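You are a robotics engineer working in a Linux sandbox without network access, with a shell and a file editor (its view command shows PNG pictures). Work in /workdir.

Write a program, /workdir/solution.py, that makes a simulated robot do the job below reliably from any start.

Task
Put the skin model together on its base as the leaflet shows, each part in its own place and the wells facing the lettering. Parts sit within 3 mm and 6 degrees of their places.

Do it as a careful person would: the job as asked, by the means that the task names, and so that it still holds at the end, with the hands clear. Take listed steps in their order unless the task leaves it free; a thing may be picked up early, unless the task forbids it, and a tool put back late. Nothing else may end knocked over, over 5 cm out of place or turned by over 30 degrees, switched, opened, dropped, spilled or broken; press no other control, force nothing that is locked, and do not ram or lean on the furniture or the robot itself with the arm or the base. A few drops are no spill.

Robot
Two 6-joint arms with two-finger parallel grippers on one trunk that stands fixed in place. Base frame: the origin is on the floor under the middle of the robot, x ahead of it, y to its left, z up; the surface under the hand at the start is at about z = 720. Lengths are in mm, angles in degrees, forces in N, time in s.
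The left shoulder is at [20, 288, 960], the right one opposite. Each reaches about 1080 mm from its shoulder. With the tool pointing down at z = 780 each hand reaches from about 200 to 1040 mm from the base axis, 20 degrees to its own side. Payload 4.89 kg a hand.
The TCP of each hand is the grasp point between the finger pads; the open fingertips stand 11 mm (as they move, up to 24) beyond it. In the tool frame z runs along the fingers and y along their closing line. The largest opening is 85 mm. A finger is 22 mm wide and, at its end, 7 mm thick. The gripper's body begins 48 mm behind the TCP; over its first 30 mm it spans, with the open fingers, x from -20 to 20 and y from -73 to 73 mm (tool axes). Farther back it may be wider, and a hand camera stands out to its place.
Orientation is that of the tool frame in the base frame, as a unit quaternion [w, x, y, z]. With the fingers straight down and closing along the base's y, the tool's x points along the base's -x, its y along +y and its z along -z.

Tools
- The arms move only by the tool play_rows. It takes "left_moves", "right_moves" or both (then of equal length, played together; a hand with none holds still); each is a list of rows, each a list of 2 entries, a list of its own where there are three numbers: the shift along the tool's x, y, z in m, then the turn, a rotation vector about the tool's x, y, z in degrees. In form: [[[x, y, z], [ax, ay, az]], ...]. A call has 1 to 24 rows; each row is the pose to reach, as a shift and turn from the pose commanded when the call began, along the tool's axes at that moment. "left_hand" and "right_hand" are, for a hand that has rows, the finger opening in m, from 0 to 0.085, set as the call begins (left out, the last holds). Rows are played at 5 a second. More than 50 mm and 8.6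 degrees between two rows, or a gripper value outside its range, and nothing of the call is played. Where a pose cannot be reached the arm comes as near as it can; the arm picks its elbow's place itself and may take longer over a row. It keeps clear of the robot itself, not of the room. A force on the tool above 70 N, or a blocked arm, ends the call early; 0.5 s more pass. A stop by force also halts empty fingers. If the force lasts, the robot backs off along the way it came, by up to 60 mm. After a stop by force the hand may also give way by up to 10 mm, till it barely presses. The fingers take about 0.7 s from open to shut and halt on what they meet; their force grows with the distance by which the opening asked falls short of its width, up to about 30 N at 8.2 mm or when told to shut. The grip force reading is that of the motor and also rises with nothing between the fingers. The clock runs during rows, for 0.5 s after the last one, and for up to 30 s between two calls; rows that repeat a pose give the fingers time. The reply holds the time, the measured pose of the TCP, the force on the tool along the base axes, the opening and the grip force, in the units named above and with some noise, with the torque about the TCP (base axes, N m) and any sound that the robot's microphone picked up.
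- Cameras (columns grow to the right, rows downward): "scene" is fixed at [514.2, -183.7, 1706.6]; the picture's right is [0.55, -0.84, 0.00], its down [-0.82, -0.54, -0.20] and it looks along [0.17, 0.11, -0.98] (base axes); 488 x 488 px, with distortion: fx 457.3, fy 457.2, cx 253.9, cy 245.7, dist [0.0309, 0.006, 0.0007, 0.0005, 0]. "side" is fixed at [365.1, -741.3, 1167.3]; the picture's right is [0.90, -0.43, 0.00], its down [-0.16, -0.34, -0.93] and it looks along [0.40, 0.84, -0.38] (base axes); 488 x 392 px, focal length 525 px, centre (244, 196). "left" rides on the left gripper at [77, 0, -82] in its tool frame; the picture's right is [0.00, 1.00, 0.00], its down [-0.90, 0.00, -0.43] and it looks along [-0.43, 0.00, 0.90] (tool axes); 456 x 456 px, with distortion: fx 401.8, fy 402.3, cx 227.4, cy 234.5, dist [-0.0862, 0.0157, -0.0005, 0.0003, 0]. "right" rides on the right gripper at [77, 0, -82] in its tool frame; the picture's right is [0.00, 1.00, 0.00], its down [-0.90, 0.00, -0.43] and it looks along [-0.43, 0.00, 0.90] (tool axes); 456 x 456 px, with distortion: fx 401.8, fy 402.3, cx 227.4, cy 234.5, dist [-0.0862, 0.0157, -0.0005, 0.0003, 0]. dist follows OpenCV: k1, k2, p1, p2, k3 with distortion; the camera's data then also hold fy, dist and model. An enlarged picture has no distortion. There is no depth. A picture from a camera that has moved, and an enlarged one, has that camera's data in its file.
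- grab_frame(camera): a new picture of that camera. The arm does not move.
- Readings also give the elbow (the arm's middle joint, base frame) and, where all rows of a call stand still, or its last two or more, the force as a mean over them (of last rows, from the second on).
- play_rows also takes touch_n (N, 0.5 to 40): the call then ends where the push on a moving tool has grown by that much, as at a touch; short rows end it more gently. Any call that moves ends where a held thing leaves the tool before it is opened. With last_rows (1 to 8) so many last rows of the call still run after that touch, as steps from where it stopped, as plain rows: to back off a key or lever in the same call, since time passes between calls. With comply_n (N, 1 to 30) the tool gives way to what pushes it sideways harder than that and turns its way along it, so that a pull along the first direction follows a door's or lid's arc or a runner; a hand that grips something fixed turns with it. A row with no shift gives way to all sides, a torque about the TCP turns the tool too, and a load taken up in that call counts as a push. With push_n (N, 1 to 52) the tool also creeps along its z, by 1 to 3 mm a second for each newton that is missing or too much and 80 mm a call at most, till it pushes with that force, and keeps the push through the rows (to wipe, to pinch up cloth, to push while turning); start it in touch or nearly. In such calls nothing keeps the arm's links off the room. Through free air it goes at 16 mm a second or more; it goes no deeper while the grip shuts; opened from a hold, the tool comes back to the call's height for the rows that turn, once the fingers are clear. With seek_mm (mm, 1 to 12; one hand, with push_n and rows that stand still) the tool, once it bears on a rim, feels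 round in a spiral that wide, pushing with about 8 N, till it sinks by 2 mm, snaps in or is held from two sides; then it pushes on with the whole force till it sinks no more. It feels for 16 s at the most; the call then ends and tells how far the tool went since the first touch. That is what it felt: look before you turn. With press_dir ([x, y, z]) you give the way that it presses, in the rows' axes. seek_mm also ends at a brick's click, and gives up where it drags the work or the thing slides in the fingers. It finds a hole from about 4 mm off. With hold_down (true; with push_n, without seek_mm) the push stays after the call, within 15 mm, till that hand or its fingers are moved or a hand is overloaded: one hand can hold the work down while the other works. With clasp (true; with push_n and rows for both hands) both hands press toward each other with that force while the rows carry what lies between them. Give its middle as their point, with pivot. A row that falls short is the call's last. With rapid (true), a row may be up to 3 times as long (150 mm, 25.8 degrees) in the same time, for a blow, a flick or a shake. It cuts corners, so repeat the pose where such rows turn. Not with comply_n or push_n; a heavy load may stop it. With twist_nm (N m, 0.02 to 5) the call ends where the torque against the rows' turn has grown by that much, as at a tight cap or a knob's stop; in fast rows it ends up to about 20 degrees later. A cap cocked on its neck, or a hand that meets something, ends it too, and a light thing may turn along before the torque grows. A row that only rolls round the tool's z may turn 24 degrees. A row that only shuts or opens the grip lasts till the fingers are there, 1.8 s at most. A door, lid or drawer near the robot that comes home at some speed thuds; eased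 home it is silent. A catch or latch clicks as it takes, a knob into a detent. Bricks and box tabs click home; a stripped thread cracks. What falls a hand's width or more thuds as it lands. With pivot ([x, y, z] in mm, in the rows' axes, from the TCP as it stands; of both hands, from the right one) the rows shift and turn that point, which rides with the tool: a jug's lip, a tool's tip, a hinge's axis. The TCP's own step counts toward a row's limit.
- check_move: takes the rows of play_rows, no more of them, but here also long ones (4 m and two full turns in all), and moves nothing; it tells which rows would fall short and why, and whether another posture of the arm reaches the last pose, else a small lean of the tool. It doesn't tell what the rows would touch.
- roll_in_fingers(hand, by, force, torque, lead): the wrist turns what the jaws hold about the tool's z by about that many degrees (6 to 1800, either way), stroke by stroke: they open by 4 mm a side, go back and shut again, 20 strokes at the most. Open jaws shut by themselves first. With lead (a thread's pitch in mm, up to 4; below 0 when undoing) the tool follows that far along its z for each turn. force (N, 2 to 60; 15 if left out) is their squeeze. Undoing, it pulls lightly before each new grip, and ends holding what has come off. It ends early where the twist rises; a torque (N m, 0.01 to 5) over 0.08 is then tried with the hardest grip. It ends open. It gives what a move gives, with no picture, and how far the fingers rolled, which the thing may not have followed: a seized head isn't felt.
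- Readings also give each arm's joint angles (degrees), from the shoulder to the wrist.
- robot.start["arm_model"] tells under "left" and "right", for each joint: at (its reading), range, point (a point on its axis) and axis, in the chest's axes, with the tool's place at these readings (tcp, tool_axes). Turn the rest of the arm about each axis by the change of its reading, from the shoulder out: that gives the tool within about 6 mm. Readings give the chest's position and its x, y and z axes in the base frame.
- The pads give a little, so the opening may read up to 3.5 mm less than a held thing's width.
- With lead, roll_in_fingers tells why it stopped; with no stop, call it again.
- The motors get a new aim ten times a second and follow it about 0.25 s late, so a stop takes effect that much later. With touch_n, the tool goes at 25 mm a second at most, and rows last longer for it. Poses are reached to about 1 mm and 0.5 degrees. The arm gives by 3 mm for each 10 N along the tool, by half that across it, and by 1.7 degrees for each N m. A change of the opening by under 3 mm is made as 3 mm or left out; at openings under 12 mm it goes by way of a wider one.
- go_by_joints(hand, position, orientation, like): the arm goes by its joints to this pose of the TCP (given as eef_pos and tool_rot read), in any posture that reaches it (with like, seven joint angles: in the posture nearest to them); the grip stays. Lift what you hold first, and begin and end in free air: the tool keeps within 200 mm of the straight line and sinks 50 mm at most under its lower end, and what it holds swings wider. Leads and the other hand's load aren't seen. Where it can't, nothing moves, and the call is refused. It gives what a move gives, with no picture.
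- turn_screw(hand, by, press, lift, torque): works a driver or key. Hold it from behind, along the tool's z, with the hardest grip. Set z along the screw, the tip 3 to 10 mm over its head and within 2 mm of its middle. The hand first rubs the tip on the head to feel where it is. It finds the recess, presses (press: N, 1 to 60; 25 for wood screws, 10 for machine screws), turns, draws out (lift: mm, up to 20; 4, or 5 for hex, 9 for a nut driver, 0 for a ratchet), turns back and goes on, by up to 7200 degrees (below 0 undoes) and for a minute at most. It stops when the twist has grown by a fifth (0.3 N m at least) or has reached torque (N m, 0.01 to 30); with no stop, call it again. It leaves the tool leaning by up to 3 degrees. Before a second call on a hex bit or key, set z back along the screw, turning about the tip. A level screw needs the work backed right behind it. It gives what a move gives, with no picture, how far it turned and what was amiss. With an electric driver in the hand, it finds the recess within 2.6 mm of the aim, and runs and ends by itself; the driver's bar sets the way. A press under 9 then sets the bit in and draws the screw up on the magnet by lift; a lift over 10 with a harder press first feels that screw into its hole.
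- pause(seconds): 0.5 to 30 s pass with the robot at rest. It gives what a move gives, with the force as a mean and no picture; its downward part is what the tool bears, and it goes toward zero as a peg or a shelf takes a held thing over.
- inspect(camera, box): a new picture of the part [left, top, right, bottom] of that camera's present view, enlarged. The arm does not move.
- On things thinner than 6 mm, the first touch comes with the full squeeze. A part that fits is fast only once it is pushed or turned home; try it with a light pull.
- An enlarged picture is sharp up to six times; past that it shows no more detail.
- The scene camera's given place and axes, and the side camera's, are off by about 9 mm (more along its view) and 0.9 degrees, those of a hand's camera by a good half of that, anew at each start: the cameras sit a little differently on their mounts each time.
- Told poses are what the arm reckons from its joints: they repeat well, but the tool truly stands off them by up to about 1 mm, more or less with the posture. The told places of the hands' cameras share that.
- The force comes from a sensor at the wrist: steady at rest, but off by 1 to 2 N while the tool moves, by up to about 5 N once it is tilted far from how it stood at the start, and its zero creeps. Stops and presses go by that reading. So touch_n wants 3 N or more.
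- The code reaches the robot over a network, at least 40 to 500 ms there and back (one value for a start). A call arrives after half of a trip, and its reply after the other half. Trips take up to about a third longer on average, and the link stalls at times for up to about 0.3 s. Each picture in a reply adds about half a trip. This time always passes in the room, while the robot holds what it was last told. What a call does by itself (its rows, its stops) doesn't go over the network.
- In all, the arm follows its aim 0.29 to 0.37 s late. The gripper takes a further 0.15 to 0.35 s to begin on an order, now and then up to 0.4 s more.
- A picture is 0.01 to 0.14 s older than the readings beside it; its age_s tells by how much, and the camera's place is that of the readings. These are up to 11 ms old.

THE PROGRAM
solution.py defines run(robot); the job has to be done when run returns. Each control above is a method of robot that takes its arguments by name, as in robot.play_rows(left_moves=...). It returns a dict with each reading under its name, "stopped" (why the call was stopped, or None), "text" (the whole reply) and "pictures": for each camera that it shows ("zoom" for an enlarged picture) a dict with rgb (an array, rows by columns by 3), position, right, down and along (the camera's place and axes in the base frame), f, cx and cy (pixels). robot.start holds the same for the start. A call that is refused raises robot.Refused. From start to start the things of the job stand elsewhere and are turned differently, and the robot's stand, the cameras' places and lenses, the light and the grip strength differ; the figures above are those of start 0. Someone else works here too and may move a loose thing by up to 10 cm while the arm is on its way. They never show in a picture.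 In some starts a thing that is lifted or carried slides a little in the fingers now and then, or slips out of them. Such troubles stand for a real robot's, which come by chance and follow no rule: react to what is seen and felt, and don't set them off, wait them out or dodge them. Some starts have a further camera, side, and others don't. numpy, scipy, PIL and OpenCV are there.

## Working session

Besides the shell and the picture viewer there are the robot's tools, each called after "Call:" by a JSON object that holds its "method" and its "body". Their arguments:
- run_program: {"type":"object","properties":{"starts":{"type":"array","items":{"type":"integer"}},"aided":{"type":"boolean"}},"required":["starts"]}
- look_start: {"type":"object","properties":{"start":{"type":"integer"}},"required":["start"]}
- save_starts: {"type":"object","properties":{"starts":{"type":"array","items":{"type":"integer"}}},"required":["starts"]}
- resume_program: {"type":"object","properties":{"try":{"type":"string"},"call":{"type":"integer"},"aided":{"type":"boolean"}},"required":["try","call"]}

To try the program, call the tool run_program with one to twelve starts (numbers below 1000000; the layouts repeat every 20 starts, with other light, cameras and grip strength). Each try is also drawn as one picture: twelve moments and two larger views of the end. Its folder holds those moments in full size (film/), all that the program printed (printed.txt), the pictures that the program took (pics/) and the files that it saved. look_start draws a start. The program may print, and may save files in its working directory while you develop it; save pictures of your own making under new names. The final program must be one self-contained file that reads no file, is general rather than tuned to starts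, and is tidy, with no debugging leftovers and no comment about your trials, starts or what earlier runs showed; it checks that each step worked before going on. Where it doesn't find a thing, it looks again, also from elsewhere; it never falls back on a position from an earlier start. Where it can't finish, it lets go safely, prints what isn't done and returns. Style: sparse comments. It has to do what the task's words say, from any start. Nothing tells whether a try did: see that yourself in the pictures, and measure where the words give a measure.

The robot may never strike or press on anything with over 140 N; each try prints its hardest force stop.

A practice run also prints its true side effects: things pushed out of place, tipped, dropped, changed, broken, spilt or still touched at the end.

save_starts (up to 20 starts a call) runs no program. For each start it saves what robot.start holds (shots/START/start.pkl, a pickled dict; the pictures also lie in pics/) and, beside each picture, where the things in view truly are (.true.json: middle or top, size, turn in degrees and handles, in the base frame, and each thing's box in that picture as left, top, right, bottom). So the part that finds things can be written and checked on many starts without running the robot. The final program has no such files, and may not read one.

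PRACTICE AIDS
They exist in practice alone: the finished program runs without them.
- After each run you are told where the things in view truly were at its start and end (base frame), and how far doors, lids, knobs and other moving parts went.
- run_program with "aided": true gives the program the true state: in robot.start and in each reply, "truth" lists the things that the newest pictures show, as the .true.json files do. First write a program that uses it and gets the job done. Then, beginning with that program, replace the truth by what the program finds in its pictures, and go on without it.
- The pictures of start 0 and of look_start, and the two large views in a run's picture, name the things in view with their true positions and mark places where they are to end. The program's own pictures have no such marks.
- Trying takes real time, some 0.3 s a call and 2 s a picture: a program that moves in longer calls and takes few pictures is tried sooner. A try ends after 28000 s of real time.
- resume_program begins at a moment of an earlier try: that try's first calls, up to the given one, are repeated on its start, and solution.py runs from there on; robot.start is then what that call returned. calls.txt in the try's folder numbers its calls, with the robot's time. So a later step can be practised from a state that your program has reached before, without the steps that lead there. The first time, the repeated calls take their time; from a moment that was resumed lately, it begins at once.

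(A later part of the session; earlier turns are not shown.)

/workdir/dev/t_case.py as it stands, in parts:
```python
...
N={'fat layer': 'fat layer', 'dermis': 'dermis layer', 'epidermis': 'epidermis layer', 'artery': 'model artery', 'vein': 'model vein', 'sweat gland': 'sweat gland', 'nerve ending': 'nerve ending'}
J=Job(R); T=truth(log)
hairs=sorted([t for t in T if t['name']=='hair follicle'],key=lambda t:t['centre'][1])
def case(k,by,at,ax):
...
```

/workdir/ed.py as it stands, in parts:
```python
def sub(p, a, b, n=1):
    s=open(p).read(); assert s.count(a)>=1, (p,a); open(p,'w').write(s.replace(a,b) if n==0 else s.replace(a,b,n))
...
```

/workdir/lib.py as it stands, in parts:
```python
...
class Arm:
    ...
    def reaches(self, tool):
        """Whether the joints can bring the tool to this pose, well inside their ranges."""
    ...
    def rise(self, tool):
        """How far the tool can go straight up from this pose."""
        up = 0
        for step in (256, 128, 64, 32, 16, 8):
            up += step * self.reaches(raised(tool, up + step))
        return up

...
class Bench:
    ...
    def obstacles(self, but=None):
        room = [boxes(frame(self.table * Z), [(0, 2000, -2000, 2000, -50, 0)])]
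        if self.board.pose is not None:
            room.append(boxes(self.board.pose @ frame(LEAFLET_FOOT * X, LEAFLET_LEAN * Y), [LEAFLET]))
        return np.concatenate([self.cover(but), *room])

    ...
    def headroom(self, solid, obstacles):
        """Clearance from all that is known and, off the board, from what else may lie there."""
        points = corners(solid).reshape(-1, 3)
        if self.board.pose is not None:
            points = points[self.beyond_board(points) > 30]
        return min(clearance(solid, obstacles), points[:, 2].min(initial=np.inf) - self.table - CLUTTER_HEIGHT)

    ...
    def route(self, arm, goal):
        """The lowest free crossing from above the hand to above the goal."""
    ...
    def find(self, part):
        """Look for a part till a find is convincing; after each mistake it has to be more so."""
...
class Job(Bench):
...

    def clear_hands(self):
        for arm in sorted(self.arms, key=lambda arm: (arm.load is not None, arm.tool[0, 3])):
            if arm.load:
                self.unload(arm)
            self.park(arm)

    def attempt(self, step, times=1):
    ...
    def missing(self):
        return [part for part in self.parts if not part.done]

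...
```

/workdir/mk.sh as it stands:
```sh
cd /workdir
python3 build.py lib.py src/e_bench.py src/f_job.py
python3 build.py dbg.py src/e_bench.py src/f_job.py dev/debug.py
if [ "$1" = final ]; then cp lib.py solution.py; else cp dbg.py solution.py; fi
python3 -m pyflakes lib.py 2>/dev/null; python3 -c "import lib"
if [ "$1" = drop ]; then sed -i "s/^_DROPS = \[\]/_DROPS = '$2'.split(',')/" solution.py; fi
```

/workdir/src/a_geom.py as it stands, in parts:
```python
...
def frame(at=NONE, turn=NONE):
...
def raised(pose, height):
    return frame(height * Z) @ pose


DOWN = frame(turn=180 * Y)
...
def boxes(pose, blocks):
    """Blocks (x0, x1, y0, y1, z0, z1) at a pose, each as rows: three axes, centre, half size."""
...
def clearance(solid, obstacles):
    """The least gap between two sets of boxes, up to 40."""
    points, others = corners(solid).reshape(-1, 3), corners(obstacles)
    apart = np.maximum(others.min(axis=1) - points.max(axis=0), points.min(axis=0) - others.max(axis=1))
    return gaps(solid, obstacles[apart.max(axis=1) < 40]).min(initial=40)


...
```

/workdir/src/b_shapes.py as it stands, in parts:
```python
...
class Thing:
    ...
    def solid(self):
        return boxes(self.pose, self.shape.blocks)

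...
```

```bash
cd /workdir && cat src/c_vision.py; cat dev/t_dry.py; cat q.sh l.sh; ls runs | tail -20
```

```text
# Vision

class View:
    """A picture without distortion, and the pose of the camera that took it."""

    def __init__(self, picture, gains=1.0):
        self.told = from_axes(picture["position"], picture["right"], picture["down"], picture["along"])
        self.pose = self.told
        self.f = picture["f"]
        self.centre = np.array([picture["cx"], picture["cy"]]) - 0.5
        rgb = np.ascontiguousarray(picture["rgb"], dtype=np.uint8)
        if picture.get("dist") is not None:
            lens = np.array([[self.f, 0, self.centre[0]], [0, self.f, self.centre[1]], [0, 0, 1]])
            rgb = cv2.undistort(rgb, lens, np.array(picture["dist"], float))
        self.rgb = (rgb * gains ** ramp(rgb.max(axis=2, keepdims=True), 255.0, 235.0)).astype(np.float32)
        self.size = np.array(rgb.shape[1::-1])
        self.clear = np.pad(np.ones(self.size[::-1] - 8, np.uint8), 4)
        self.cache = {}

    @property
    def eye(self):
        return self.pose[:3, 3]

    def pixels(self, local):
        return local[..., :2] / np.maximum(local[..., 2:], 5) * self.f + self.centre

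    def project(self, points):
        return self.pixels(carry(inv(self.pose), points))

    def scale(self, points):
        return self.f / np.maximum(carry(inv(self.pose), points)[..., 2], 30)

    def shows(self, points, margin=0.0):
        beyond = np.abs(self.project(points) - self.size / 2) - self.size / 2
        return beyond.max(axis=-1) < margin * self.scale(points)

    def drop(self, pixels, height):
        """Where the rays through these pixels come down to a height."""
        rays = np.column_stack([(pixels - self.centre) / self.f, np.ones(len(pixels))]) @ self.pose[:3, :3].T
        return self.eye + rays * ((height - self.eye[2]) / np.minimum(rays[:, 2], -0.01))[:, None]

    def blind(self, solid):
        for box in corners(solid):
            local = carry(inv(self.pose), box)
            if local[:, 2].min() > 15:
                cv2.fillConvexPoly(self.clear, cv2.convexHull(np.int32(self.pixels(local))), 0)

    def at(self, image, pixels):
        index = np.clip(np.rint(pixels), 0, self.size - 1).astype(int)
        return image[index[..., 1], index[..., 0]]

    def slopes(self, blur):
        smooth = cv2.GaussianBlur(self.rgb, (0, 0), blur) * (blur / 8)
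        return cv2.Sobel(smooth, -1, 1, 0), cv2.Sobel(smooth, -1, 0, 1)

    def directions(self, blur):
        """Edge directions as doubled angles, of length near one on any clear edge."""
        level = max(0, round(2 * np.log2(blur)))
        if level not in self.cache:
            gx, gy = self.slopes(2 ** (level / 2))
            xx, yy, xy = (gx * gx).sum(2), (gy * gy).sum(2), (gx * gy).sum(2)
            strength = np.sqrt(xx + yy)
            self.cache[level] = np.dstack([xx - yy, 2 * xy]) / (strength * (strength + 7) + 1e-3)[..., None]
        return self.cache[level]

    def tint(self, colour):
        """How much each pixel looks like a colour, from 0 to 1."""
        if colour not in self.cache:
            smooth = cv2.GaussianBlur(self.rgb, (0, 0), 0.8)
            hue, full, light = cv2.split(cv2.cvtColor(smooth, cv2.COLOR_RGB2HSV))
            if colour == "pale":
                like = ramp(light, 95, 150) * ramp(full, 0.42, 0.3)
            elif colour == "cream":
                like = ramp(light, 70, 120) * ramp(full, 0.34, 0.24) * ramp(smooth[..., 0] / (light + 1), 0.92, 0.97)
            elif colour == "dark":
                like = ramp(light, 165, 90)
            elif colour == "hole":
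                like = -np.log(light + 40)
            else:
                middle, slack, least = HUES[colour]
                away = np.abs((hue - middle + 180) % 360 - 180)
                like = ramp(away, 1.4 * slack, 0.7 * slack) * ramp(full, least - 0.07, least + 0.07)
            self.cache[colour] = like.astype(np.float32)
        return self.cache[colour]

    def spots(self, colour, radius):
        """Pixels where a blob of that colour stands out from all sides but one line, best first."""
        inner = cv2.GaussianBlur(self.tint(colour), (0, 0), max(0.7, 0.5 * radius))
        pairs = []
        for turn in np.radians((0, 45, 90, 135)):
            step = np.rint(1.9 * radius * np.array([np.sin(turn), np.cos(turn)])).astype(int)
            pairs.append(inner - np.maximum(np.roll(inner, step, (0, 1)), np.roll(inner, -step, (0, 1))))
        lift = np.mean(pairs, axis=0) * self.clear
        side = 2 * int(max(radius, 3)) + 1
        rows, columns = np.nonzero((lift > 0.1) & (lift == cv2.dilate(lift, np.ones((side, side)))))
        return np.column_stack([columns, rows])[np.argsort(-lift[rows, columns])]

    def trace(self, marks, poses):
        """Marks of a thing at each pose: place before the camera, pixel, normal and weight."""
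        moves = (inv(self.pose) @ poses).astype(np.float32)
        marks, turn = marks.astype(np.float32), moves[:, :3, :3].swapaxes(1, 2)
        local = marks[:, 0:3] @ turn + moves[:, None, :3, 3]
        ray = unit(local)
        across = np.cross(ray, marks[:, 3:6] @ turn)
        length = norm(across)
        local += marks[:, 12:13] * across / (length[..., None] + 1e-6)
        weight = marks[:, 13] * np.where(marks[:, 13] < 0, length > 0.6, length)
        for face in (marks[:, 6:9], marks[:, 9:12]):
            weight *= np.einsum("kni,kni->kn", face @ turn, ray) <= -0.04 * norm(face)
        pixels = self.pixels(local)
        return local, pixels, unit(across[..., :2]), weight * self.at(self.clear, pixels)

    def exposed(self, marks, pose, cover):
        """The marks that none of the covering boxes hides."""
        points = carry(self.pose, self.trace(marks, pose[None])[0][0])
        return marks[first_hit(self.eye, points, cover, shrink=0.8) > 1]

    def nearest_edges(self, pixels, normals, reach):
        """The distance in pixels along each normal to the best edge within reach; NaN if none."""
        if "slopes" not in self.cache:
            gx, gy = self.slopes(1.2)
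            self.cache["slopes"] = gx, gy, max(2.0, 3 * np.median(norm(gx)))
        gx, gy, grain = self.cache["slopes"]
        shares = np.linspace(-1.1, 1.1, 23)
        probe = (pixels[:, None] + (reach[:, None] * shares)[..., None] * normals[:, None]).astype(np.float32)
        dx, dy = (cv2.remap(g, probe, None, cv2.INTER_CUBIC) for g in (gx, gy))
        nx, ny = normals[:, None, :1], normals[:, None, 1:]
        steep, askew = norm(dx * nx + dy * ny), norm(dy * nx - dx * ny)
        before, here, after = steep[:, :-2], steep[:, 1:-1], steep[:, 2:]
        peak = (here > before) & (here >= after) & (here > grain) & (here > 1.3 * askew[:, 1:-1])
        best = np.arange(len(pixels)), np.argmax(peak * here * np.exp(-shares[1:-1] ** 2), axis=1)
        fine = (before - after)[best] / np.minimum(2 * (before - 2 * here + after)[best], -1e-6)
        return np.where(peak[best], (shares[1:-1][best[1]] + 0.1 * fine) * reach, np.nan)


Slack = namedtuple("Slack", "owners spread axes", defaults=[None])
Slack.__doc__ = "Things or views that may move together by about this much along and round these axes."


def match(shape, poses, views, blur, cover=None, count=200):
    """How well edges and colours agree with each pose, tolerant by about blur mm."""
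    if len(poses) > 3000:
        return np.concatenate([match(shape, half, views, blur, cover, count) for half in np.array_split(poses, 2)])
    totals = np.zeros((4, len(poses)))
    middles = carry(poses, shape.middle)
    for view, (colour, marks) in product(views, (("edge", shape.edges), *shape.paint.items())):
        shown = view.shows(middles, shape.radius / 2)
        if not shown.any():
            continue
        marks = marks[::1 + len(marks) // (count if colour == "edge" else count // 3)]
        marks = marks if cover is None else view.exposed(marks, poses[0], cover)
        _, pixels, normal, weight = view.trace(marks, poses[shown])
        if colour == "edge":
            field = view.at(view.directions(blur * view.scale(middles[shown][0])), pixels)
            nx, ny = normal[..., 0], normal[..., 1]
            agreement = field[..., 0] * (nx * nx - ny * ny) + field[..., 1] * 2 * nx * ny
            totals[:2, shown] += (weight * agreement).sum(1), weight.sum(1)
        else:
            totals[2:, shown] += (weight * view.at(view.tint(colour), pixels)).sum(1), weight.clip(0).sum(1)
    if cover is not None:
        totals[1::2] = np.maximum(totals[1::2], 0.8 * totals[1::2, :1])
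    edges, paint = totals[0] / (totals[1] + 4), totals[2] / (totals[3] + 1)
    return edges + (0.25 if shape.kind == "layer" else 0.6) * paint


def misfit(thing, view, reach, cover):
    """Per visible edge mark: its place, the way in which it is measured, the miss in mm, its weight."""
    marks = view.exposed(thing.shape.edges, thing.pose, cover)
    traced = [values[0] for values in view.trace(marks, thing.pose[None])]
    local, pixels, normal, weight = (values[traced[3] > 0] for values in traced)
    if not len(local):
        return local, local, weight, weight
    scale = view.f / local[:, 2]
    miss = view.nearest_edges(pixels, normal, np.maximum(reach * scale, 1.3)) / scale
    way = np.column_stack([normal, -np.sum(normal * local[:, :2], axis=1) / local[:, 2]])
    return carry(view.pose, local), way @ view.pose[:3, :3].T, miss, weight


def fit(things, views, slacks, reaches, cover_of):
    """Move what has slack till the things' edges lie on those in the pictures."""
    prior = 1 / np.concatenate([slack.spread for slack in slacks]) ** 2
    moved = np.zeros(len(prior))
    for reach in reaches:
        rows = []
        for thing, view in product(things, views):
            points, way, miss, weight = misfit(thing, view, reach, cover_of(thing))
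            row = []
            for slack in slacks:
                axes = view.pose if slack.axes is None else slack.axes
                sign = (thing in slack.owners) - (view in slack.owners)
                lever = np.radians(np.cross(points - axes[:3, 3], way))
                row += [sign * way @ axes[:3, :3], sign * lever @ axes[:3, :3]]
            rows.append(np.column_stack([*row, miss, weight])[np.isfinite(miss)])
        rows = np.vstack(rows)
        slope, miss, weight = rows[:, :-2], rows[:, -2], rows[:, -1]
        step = np.zeros(len(prior))
        for softness in (1, 0.5, 0.3, 0.25):
            trust = 4 * weight / (1 + ((miss - slope @ step) / (softness * reach)) ** 2) ** 1.5
            step = np.linalg.solve(slope.T * trust @ slope + np.diag(prior), slope.T @ (trust * miss) - prior * moved)
        moved += step
        for slack, change in zip(slacks, step.reshape(-1, 2, 3)):
            for owner in slack.owners:
                axes = owner.pose if slack.axes is None else slack.axes
                owner.pose = axes @ frame(*change) @ inv(axes) @ owner.pose


def likeness(thing, views, cover):
    """From 0 to 1: how much of the thing's edges and paint the pictures show where they should be."""
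    found, expected, painted, area = 0, 3, 0, 0.5
    for view in views:
        _, _, miss, weight = misfit(thing, view, 0.9, cover)
        found, expected = found + weight[np.isfinite(miss)].sum(), expected + weight.sum()
        for colour, marks in thing.shape.paint.items():
            _, pixels, _, weight = view.trace(view.exposed(marks, thing.pose, cover), thing.pose[None])
            painted += np.sum(weight * view.at(view.tint(colour), pixels))
            area += weight.clip(0).sum()
    share = {"dish": 0, "layer": 0.12}.get(thing.shape.kind, 0.35)
    return (1 - share) * found / expected + share * painted / area


def exposure(thing, views, cover):
    """How much of the thing's edges is in sight; a fit must not gain by hiding it."""
    return sum(misfit(thing, view, 0.9, cover)[3].sum() for view in views)


def upside_down(thing, views, cover):
    """Whether the dark band of its foot runs along what is taken for its top."""
    votes = 0
    for view in views:
        marks = view.exposed(thing.shape.band, thing.pose, grown(cover, 2))
        _, pixels, _, weight = view.trace(marks, thing.pose @ frame([NONE, (thing.shape.size[2] - 5) * Z]))
        foot, top = np.log(view.at(view.rgb, pixels)[..., 1] + 20)
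        apart = norm(pixels[0] - pixels[1]) / view.scale(thing.middle)
        votes += np.sum(weight.min(axis=0) * apart ** 2 * np.clip(foot - top, -0.2, 0.2))
    return votes > 15


def settle(thing, views, spread, cover_of, axes=None):
    """Search round a thing's pose, coarse to fine, and fit it there. Returns its likeness."""
    axes = frame(thing.middle) if axes is None else axes
    views = [view for view in views if view.shows(thing.middle, thing.shape.radius)]
    if not views:
        return 0.0
    spread, cover = np.array(spread, float), cover_of(thing)
    dice = np.random.default_rng(0)
    guess, elite = thing.pose, np.zeros((1, 6))
    for share in (1, 0.5, 0.25, 0.12):
        trials = elite[dice.integers(len(elite), size=350)] + dice.normal(size=(350, 6)) * spread * share
        trials = np.vstack([elite, trials])
        poses = axes @ frame(trials[:, :3], trials[:, 3:]) @ inv(axes) @ guess
        blur = np.clip(0.4 * share * spread[:3].max(), 0.6, thing.shape.size.min() / 4)
        scores = match(thing.shape, poses, views, blur, cover) - 0.004 * np.sum((trials / spread) ** 2, axis=1)
        elite = trials[np.argsort(-scores)[:8]]
    results, due = [], 0.8 * exposure(thing, views, cover) + 1
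    for start in (guess, poses[np.argmax(scores)]):
        thing.pose = start
        fit([thing], views, [Slack([thing], spread, axes)], (2.5, 1.5, 1, 0.8), cover_of)
        results.append((likeness(thing, views, cover) * min(1, exposure(thing, views, cover) / due), thing.pose))
    score, thing.pose = results[int(results[1][0] > results[0][0] + 0.015)]
    return score


def guesses(shape, view, floor):
    """Resting poses that put one of the shape's anchors on a spot of that colour."""
    scale = view.scale(view.drop(view.size[None] / 2, TABLE)[0])
    for colour, radius, points in shape.anchors:
        spots = view.spots(colour, radius * scale)[:14 if colour in ("hole", "cream") else 7]
        for rest, point in product(shape.rests() + [frame(4 * Z, 30 * X)] * (shape.kind == "peg"), points):
            upright = rest[2, 2] > 0.9
            step = {"peg": 360, "layer": 5}.get(shape.kind, 10) if upright else 12
            turned = frame(turn=np.outer(range(0, 360, step), Z)) @ rest @ frame(point)
            height = turned[0, 2, 3]
            turned[:, :3, 3] = 0
            if height > 1:
                for at in view.drop(spots, floor(view.drop(spots, TABLE + height)) + height):
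                    yield frame(at) @ turned @ frame(-np.array(point))


def candidates(shape, views, floor, doubt, count):
    """The most promising poses of a shape that the pictures show whole, no two alike."""
    poses = np.concatenate([np.empty((0, 4, 4))] + [g for view in views for g in guesses(shape, view, floor)])
    for tip in corners(boxes(np.eye(4), shape.blocks)).reshape(-1, 3):
        poses = poses[np.any([view.shows(carry(poses, tip)) for view in views], axis=0)]
    dice = np.random.default_rng(0)
    for copies, blur, marks, keep in ((1, 0.3, 50, 160), (16, 0.15, 120, 40), (16, 0.08, 200, count)):
        if not len(poses):
            break
        blur *= 7 if shape.kind == "peg" else 14
        jolts = dice.normal(size=(copies, len(poses), 3)) * np.linspace(0, 2 * blur, copies)[:, None, None]
        jolts, poses = jolts.reshape(-1, 3), np.tile(poses, (copies, 1, 1))
        middles = carry(poses, shape.middle)
        poses = frame(middles + jolts * (X + Y), jolts * Z * 50 / shape.radius) @ frame(-middles) @ poses
        poses = poses[np.argsort(doubt(poses) - match(shape, poses, views, blur, count=marks))]
        cells = np.column_stack([poses[:, :2, 3] / max(15, shape.radius / 2), poses[:, :3, 1], poses[:, 2, :3]])
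        poses = poses[np.sort(np.unique(np.rint(cells).astype(int), axis=0, return_index=True)[1])[:keep]]
    return poses


class Camera:
    """A fixed camera or that of a hand, with the corrections found for its mount and its colours."""

    def __init__(self, robot, name, arm=None):
        self.robot, self.name, self.arm = robot, name, arm
        self.lens = View(robot.start["pictures"][name])
        self.mount = inv(arm.tool) @ self.lens.told if arm else self.lens.told
        self.fix, self.gains = np.eye(4), np.ones(3)

    def balance(self, views, white):
        """Take the colour cast out of later pictures, given views of a white thing."""
        points = carry(white.pose, white.shape.paint["pale"][:, :3])
        cast = np.median([view.at(view.rgb, view.project(points)) for view in views], axis=(0, 1)) + 1
        self.gains = self.gains * cast.mean() / cast

    def aimed(self, tool):
        self.lens.pose = tool @ self.mount @ self.fix
        return self.lens

    def vantage(self, target, yaw, tilt, distance):
        """The tool's pose from which the target is in the middle of the picture."""
        tool = frame(turn=yaw * Z) @ frame(turn=-tilt * Y) @ DOWN
        return frame(target - carry(self.aimed(tool).pose, distance * Z)) @ tool

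    def look(self, points=None):
        """A picture of the smallest square that holds these points."""
        lens = self.aimed(self.arm.tool if self.arm else np.eye(4))
        low, high = np.zeros(2), lens.size
        if points is not None:
            pixels = np.clip(lens.project(np.reshape(points, (-1, 3))), low, high)
            low, high = pixels.min(axis=0), pixels.max(axis=0)
        side = int(np.clip((high - low).max(), lens.size.min() / 6, lens.size.min()))
        left, top = np.clip((low + high - side) / 2, 0, lens.size - side).astype(int).tolist()
        reply = self.robot.inspect(camera=self.name, box=[left, top, left + side, top + side])
        view = View(reply["pictures"]["zoom"], self.gains)
        if self.arm:
            view.told = self.arm.offset @ view.told
            self.arm.tool = view.told @ inv(self.mount)
        view.pose = view.told @ self.fix
        return view
"""Kinematic dry run with perfect sight: t_dry.py seed count"""
from util import *
import lib, types
from collections import Counter
N={'fat layer': 'fat layer', 'dermis': 'dermis layer', 'epidermis': 'epidermis layer', 'artery': 'model artery', 'vein': 'model vein', 'sweat gland': 'sweat gland', 'nerve ending': 'nerve ending'}
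L=[(s,log['start'],truth(log)) for s,log in logs()]
class Fake:
    class Refused(Exception): pass
    def __init__(s,start): s.start=start; s.n=0
    def play_rows(s,**k):
        s.n+=1; arm=s.J.arms['right_moves' in k]; side=arm.side; rows=np.array(k[side+'_moves'])
        P=frame(rows[:,0]*1000,rows[:,1]); Q=np.concatenate([np.eye(4)[None],P]); d=inv(Q[:-1])@Q[1:]
        assert norm(d[:,:3,3]).max()<50 and norm(turn_of(d)).max()<8.6
        T=arm.aim@P[-1]; w=k.get(side+'_hand',arm.width/1000)*1000
        if s.span: w=max(w,s.span)
        x,y,z,q=Rotation.from_matrix(T[:3,:3]).as_quat()
        return {side+'_tool_rot':[q,x,y,z],side+'_eef_pos':T[:3,3],side+'_width':w,side+'_wrist_force':[0,0,0],'stopped':None}
lib.upside_down=lambda *a:False; lib.likeness=lambda *a:1; lib.settle=lambda *a:1
class Dry(Job):
    def prepare(s):
        for a in s.arms: s.park(a)
    def look(s,cam,pts=None): return types.SimpleNamespace(eye=cam.aimed(cam.arm.tool).eye.copy())
    def measure(s,p,*a): return 1
    def sight(s,*a): return []
    def check_load(s,*a): pass
    def find(s,p): pass
    def trim(s,v): pass
    def take(s,p,plan):
        s.robot.span=plan.grip.span; s.steps.append('take'); Job.take(s,p,plan)
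    def shove(s,p,push):
        s.robot.span=0; s.steps.append('shove'); Job.shove(s,p,push); s.land(p)
    def land(s,p):
        low=corners(boxes(p.shape.equals(p.pose)[0],p.shape.blocks))[...,2].min(); p.pose=raised(p.pose,s.floor(p.middle[None])[0]-low)
    def put_down(s,arm,goal):
        p=arm.load; Job.put_down(s,arm,goal); p.pose=goal
    def attempt(s,step,times=1):
        try: step(); return True
        except Setback as e:
            s.notes.append(str(e)); return False
def one(seed):
    rng=np.random.default_rng(seed); s,start,T=L[seed%len(L)]
    R=Fake(start); R.span=0; J=R.J=Dry(R); J.notes=[]; J.steps=[]
    by=np.mean([t['centre'][1] for t in T if t['name'].startswith('model')])
    J.base.pose=frame((705,by,728)); J.board.pose=frame((765,by,720)); J.dish.pose=frame((700,by+435,720))
    hairs=sorted([t for t in T if t['name']=='hair follicle'],key=lambda t:t['centre'][1])
    for p in J.parts:
        t=[t for t in T if t['name']==N[p.name]][0] if p.name in N else hairs['left' in p.name]
        p.pose=frame(t['centre']+rng.normal(size=3)*(.5,.5,0),(t['yaw']+(90 if p.shape.kind=='layer' else 0))*Z)@frame(turn=t['tilt']*X)@frame(-p.shape.middle)
    was={}
    for p in J.parts:
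        if rng.random()<(0 if seed<len(L) else 0.3):
            old=p.pose; c=p.middle; drop=rng.random()<0.5
            for _ in range(30):
                at=c+unit(rng.normal(size=3)*(X+Y))*rng.uniform(20,100); at[2]=J.floor(at[None])[0]
                rest=p.shape.rests()[int(drop and p.shape.kind=='peg')]
                p.pose=frame(at,(turn_of(old)[2]+(rng.uniform(0,360) if p.shape.kind=='peg' else rng.normal()*(40 if drop else 12)))*Z)@rest
                if at[2]<735 and clearance(boxes(raised(p.pose,0.5),p.shape.blocks),J.obstacles(p))>0: break
            else: p.pose=old
        was[p.name]=p.pose
    lib.TRIES=7; t0=time.time(); J.assemble(); ok=J.attempt(J.clear_hands); m=J.missing()
    if m or J.notes or not ok:
        print(seed,'by',by,'FAIL '+m[0].name if m else 'ok',m and ((carry(was[m[0].name],m[0].shape.middle)-by*Y).round(),turn_of(was[m[0].name]).round()),dict(Counter(J.notes)),'%.0fs'%(time.time()-t0),flush=True)
    return J
if __name__=='__main__':
    a,n=int(sys.argv[1]),int(sys.argv[2]); t0=time.time()
    for seed in range(a,a+n): one(seed)
    print('done',a,n,len(L),'%.0fs'%(time.time()-t0))
#!/bin/sh
# q.sh run pattern count [nth]: compact log lines after the nth match
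awk -v p="$2" -v n=$3 -v k=${4:-1} '$0~p{c++} c>=k && n-->0' runs/$1/log.txt | sed 's/np.float[0-9]*//g; s/array//g; s/  */ /g; s/\[ /[/g; s/ \]/]/g; s/ cpu.*//; s/ true yaw.*tilt/ t/; s/ [0-9]*s\]/]/; s/moved \[[^]]*\] //; s/ y-axis \[[^]]*\]//; s/z-axis/z/; s/ ending//; s/sweat //; s/stopped in row \([0-9]*\) ([a-z]* hand): the force on the tool changed.*/TOUCH\1/; s/\.\([] ,]\)/\1/g' | cut -c1-130
#!/bin/sh
# l.sh run from to
awk -v a=$2 -v b=$3 '{n=substr($1,2)+0; if (n>=a && n<=b) print}' runs/$1/log.txt | sed 's/np.float64//g; s/array//g; s/  */ /g; s/\[ /[/g; s/ \]/]/g; s/stopped in row \([0-9]*\) ([a-z]* hand): the force on the tool changed.*/TOUCH\1/; s/ y-axis \[[^]]*\]//; s/\. / /g' | cut -c1-200
023_start94
023_start95
023_start96
023_start97
023_start98
023_start99
024_start80
024_start81
024_start83
025_start73
025_start86
025_start92
025_start97
026_start73
026_start92
027_start73
027_start75
027_start77
027_start92
replay
```

```bash
cd /workdir && sed -n 270,312p src/f_job.py; ./q.sh 027_start77 "slipped" 8; head -c 1500 runs/027_start77/printed.txt
```

```text
    def confirm(self, part, arms):
        """Check that a part which was just let go sits in its place."""
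        arms[0].fingers(OPEN)
        part.pose = part.nearest(part.goal)
        score = settle(part, self.sight(part, arms), (2, 2, 2, 2, 2, 2), self.cover)
        for arm in arms[1:]:
            self.park(arm)
        if score > part.shape.least and part.tick_off():
            for arm in self.arms:
                arm.snags = []

    def put_down(self, arm, goal):
        part = arm.load
        above = goal @ inv(arm.in_hand)
        while self.headroom(arm.solid(above), self.obstacles(part)) < 9:
            above = raised(above, 5)
        self.go(arm, above)
        arm.move(raised(goal, -6) @ inv(arm.in_hand), step=4, touch_n=3)
        self.release(arm)

    def advance(self, part):
        """One step with a part: seat it, or else make it easier to take."""
        if part.lost or part.pose is None:
            self.clear_hands()
            self.find(part)
        self.examine(part)
        if part.done:
            return
        uncovered = list(takewhile(lambda thing: thing.shape.axis is not None, reversed(self.built())))
        on_top = part.shape.kind == "layer" and any(clearance(part.solid, thing.solid) < 4 for thing in uncovered)
        if self.shaken and uncovered and not on_top:
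            self.shaken = False
            for thing in uncovered:
                thing.done = False
        elif not on_top and (plan := self.plan_to_seat(part, part.pose)):
            self.take(part, plan)
            self.shaken = True
            self.confirm(part, self.insert(plan.arm, plan.goal))
            self.shaken = not part.done
        elif not on_top and part.shape.kind == "layer" and (push := self.plan_to_shove(part, self.plan_to_seat)):
            self.shove(part, push)
        elif plan := self.plan_to_spot(part, part.pose):
[53] SETBACK the fat layer slipped out of the fingers
[53] SETBACK the left arm finds no free way
[53] SETBACK the left arm finds no free way
[53] SETBACK the left arm finds no free way
[53] SETBACK the left arm finds no free way
[53] SETBACK the left arm finds no free way
[53] SETBACK the left arm finds no free way
[53] SETBACK the left arm finds no free way
The hands could not be taken clear.
Not in place: fat layer, artery, vein, dermis, sweat gland, nerve ending, left hair, right hair, epidermis.
```

```bash
cd /workdir && ./l.sh 027_start77 40 75 | head -40; cat dev/util.py
```

```text
[41 98s] examine fat layer 0.98 at [895 -8.6 741.] moved [0.8 -0.2 -1.] z-axis [-0.3 -0.] err [1 -0.6 -0.] true yaw 94.0 tilt 0
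[41 98s] plan_to_seat fat layer 1.3 left grip [0 -5.1 28.1] open 68.0 pick [-14.9 -1.4] -86 place [15 0.] 90 at [705.9 -60.1 750.2] cpu 0.2
[45 110s] recheck fat layer 0.96 at [894.4 -7.8 741.4] moved [-0.6 0.9 0.] z-axis [-0.3 -0.] err [0.4 0.2 0.4] true yaw 94.0 tilt 0
[48 116s] play left [894.2, -1.8, 755.5] F [0.0, 0.8, 1.4] w 68.5 
[49 118s] play left [894.1, -1.7, 755.6] F [-0.3, 0.8, 1.6] w 56.0 
[52 122s] play left [892.5, -2.4, 884.9] F [-0.2, 0.4, 0.3] w 42.2 stopped in row 6 (left hand): the held thing left the tool; the comman
[53 123s] SETBACK the fat layer slipped out of the fingers
[53 123s] SETBACK the left arm finds no free way
[53 123s] SETBACK the left arm finds no free way
[53 123s] SETBACK the left arm finds no free way
[53 123s] SETBACK the left arm finds no free way
[53 123s] SETBACK the left arm finds no free way
[53 123s] SETBACK the left arm finds no free way
[53 123s] SETBACK the left arm finds no free way
[53 123s] SETBACK the left arm finds no free way
[53 123s] SETBACK the left arm finds no free way
[53 123s] SETBACK the left arm finds no free way
[53 123s] SETBACK the left arm finds no free way
[53 123s] SETBACK the left arm finds no free way
[53 123s] SETBACK the left arm finds no free way
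[53 123s] SETBACK the left arm finds no free way
[53 123s] SETBACK the left arm finds no free way
[53 123s] SETBACK the left arm finds no free way
[53 123s] SETBACK the left arm finds no free way
[53 123s] SETBACK the left arm finds no free way
[53 123s] SETBACK the left arm finds no free way
[53 123s] SETBACK the left arm finds no free way
[53 123s] SETBACK the left arm finds no free way
[53 123s] SETBACK the left arm finds no free way
import glob,pickle,re,sys,time,cv2,numpy as np
sys.path.insert(0,'/workdir')
from lib import *
np.set_printoptions(precision=2,suppress=True,linewidth=200)
def logs(only=None):
    fs=sorted(glob.glob('/workdir/runs/0[01][901]_start*/log.pkl'),key=lambda f:int(re.search(r'start(\d+)',f)[1]))
    for f in fs:
        s=int(re.search(r'start(\d+)',f)[1])
        if not only or s in only: yield s,pickle.load(open(f,'rb'))
def truth(log):
    T={}
    for k,r in log.items():
        for t in r.get('truth',[]): T[(t['name'],tuple(t['centre']))]=t
    return list(T.values())
def draw(view,things,cover_of=None,k=2):
    im=cv2.resize(view.rgb.astype(np.uint8)[:,:,::-1],None,fx=k,fy=k,interpolation=cv2.INTER_CUBIC)
    m=cv2.resize(view.clear,None,fx=k,fy=k,interpolation=cv2.INTER_NEAREST)
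    cv2.drawContours(im,cv2.findContours(m,cv2.RETR_LIST,cv2.CHAIN_APPROX_SIMPLE)[0],-1,(255,255,0),1)
    for t in things:
        if t.pose is None: continue
        cover=cover_of(t) if cover_of else np.empty((0,5,3))
        pts,_,miss,w=misfit(t,view,0.9,cover)
        if not len(pts): continue
        for p,m in zip(view.project(pts),miss):
            cv2.circle(im,tuple(np.int32(((p+0.5)*k-0.5)*8)),8,(0,255,0) if np.isfinite(m) else (255,0,255),-1,cv2.LINE_AA,3)
    return im
def sheet(ims,cols,path,size=None):
    size=size or max(i.shape[0] for i in ims)
    ims=[cv2.resize(i,(size,size),interpolation=cv2.INTER_AREA) for i in ims]
    while len(ims)%cols: ims.append(np.zeros_like(ims[0]))
    cv2.imwrite(path,np.vstack([np.hstack(ims[i:i+cols]) for i in range(0,len(ims),cols)]))
def handview(r,side):
    v=View(r['pictures']['zoom']); tool,w=r['tools'][side]
    v.blind(boxes(tool,finger_blocks(w))); return v
```

```bash
cd /workdir/dev && cat > t_77.py <<'E'
from t_case import *
case(4,-60,(682,210,735),(.49,.87))
for i,p in enumerate(J.parts):
    t=[t for t in T if t['name']==N[p.name]][0] if p.name in N else hairs[i==6]
    p.pose=frame(np.array(t['centre'])+(-60+10)*Y,(t['yaw']+(90 if p.shape.kind=='layer' else 0))*Z)@frame(-p.shape.middle); p.done=False
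arm=J.arms[0]; J.arms[1].tool=J.arms[1].aim=J.arms[1].rest
tool=frame((892.5,-2.4,884.9),(-14.9,-1.4,0))@frame(turn=-86*Z)@DOWN
arm.tool=arm.aim=tool; arm.width=68
fat=J.parts[0]; fat.pose=frame((893,-8,741+129),-86*Z+90*Z-90*Z)@frame(-fat.shape.middle)
print(arm.reaches(tool),arm.rise(tool))
for yaw in (-86,-86+90):
  fat.pose=frame((893,-8,741+129),yaw*Z)@frame(-fat.shape.middle)
  print(J.headroom(arm.solid(tool),J.obstacles()))
  try: print(len(J.route(arm,arm.rest)))
  except Setback as e: print(e)
fat.pose=None
try: print(len(J.route(arm,arm.rest)))
except Setback as e: print(e)
E
python3 t_77.py 2>&1 | tail
```

```text
sweat gland (682, 210, 735) (0.49, 0.87) lift 10.7 left grip [  0.  -22.2  48. ] open 12.3 pick [ 7.4 13.1] -119 place [ 0. -0.] -119 at [670.7 130.  855. ] shove (array([682.6, 139.3, 762.1]), array([702.6, 128. , 764.1]), (array([-0., 16.,  0.]), np.float64(-29.389011466320344))) 1.2
True 8
-17.5695105179372
the left arm finds no free way
5.895321204337936
the left arm finds no free way
2
```

```bash
cd /workdir && cat > e7.py <<'E'
from ed import *
sub(F,'''    def clear_hands(self):
        for arm in sorted(''','''    def let_fall(self, part):
        """Reckon with a part that was let go as lying on what is below it, perhaps on edge."""
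        while clearance(boxes(raised(part.pose, -40), part.shape.blocks), self.obstacles(part)) > 0:
            part.pose = raised(part.pose, -5)

    def clear_hands(self):
        for part in self.missing():
            if part.pose is not None and all(arm.load is not part for arm in self.arms):
                self.let_fall(part)
        for arm in sorted(''')
sub(F,'''            self.clear_hands()
            self.find(part)''','''            self.attempt(self.clear_hands, times=2)
            self.find(part)''')
E
PYTHONPATH=. python3 e7.py && cat ed.py && sh mk.sh && cd dev && cat >> t_77.py <<'E'
for yaw in (-86,-86+90):
  fat.pose=frame((893,-8,741+129),yaw*Z)@frame(-fat.shape.middle); J.let_fall(fat); print(fat.middle)
  print(len(J.route(arm,arm.rest)))
E
python3 t_77.py | tail -4
```

```text
def sub(p, a, b, n=1):
    s=open(p).read(); assert s.count(a)>=1, (p,a); open(p,'w').write(s.replace(a,b) if n==0 else s.replace(a,b,n))
def span(p, a, b, new):
    s=open(p).read(); i=s.index(a); j=s.index(b,i) if b else len(s); open(p,'w').write(s[:i]+new+s[j:])
A,B,C,D,E,F=['/workdir/src/'+n+'.py' for n in 'a_geom b_shapes c_vision d_arm e_bench f_job'.split()]
G='/workdir/dev/debug.py'
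[893.  -8. 830.]
2
[893.  -8. 780.]
2
```

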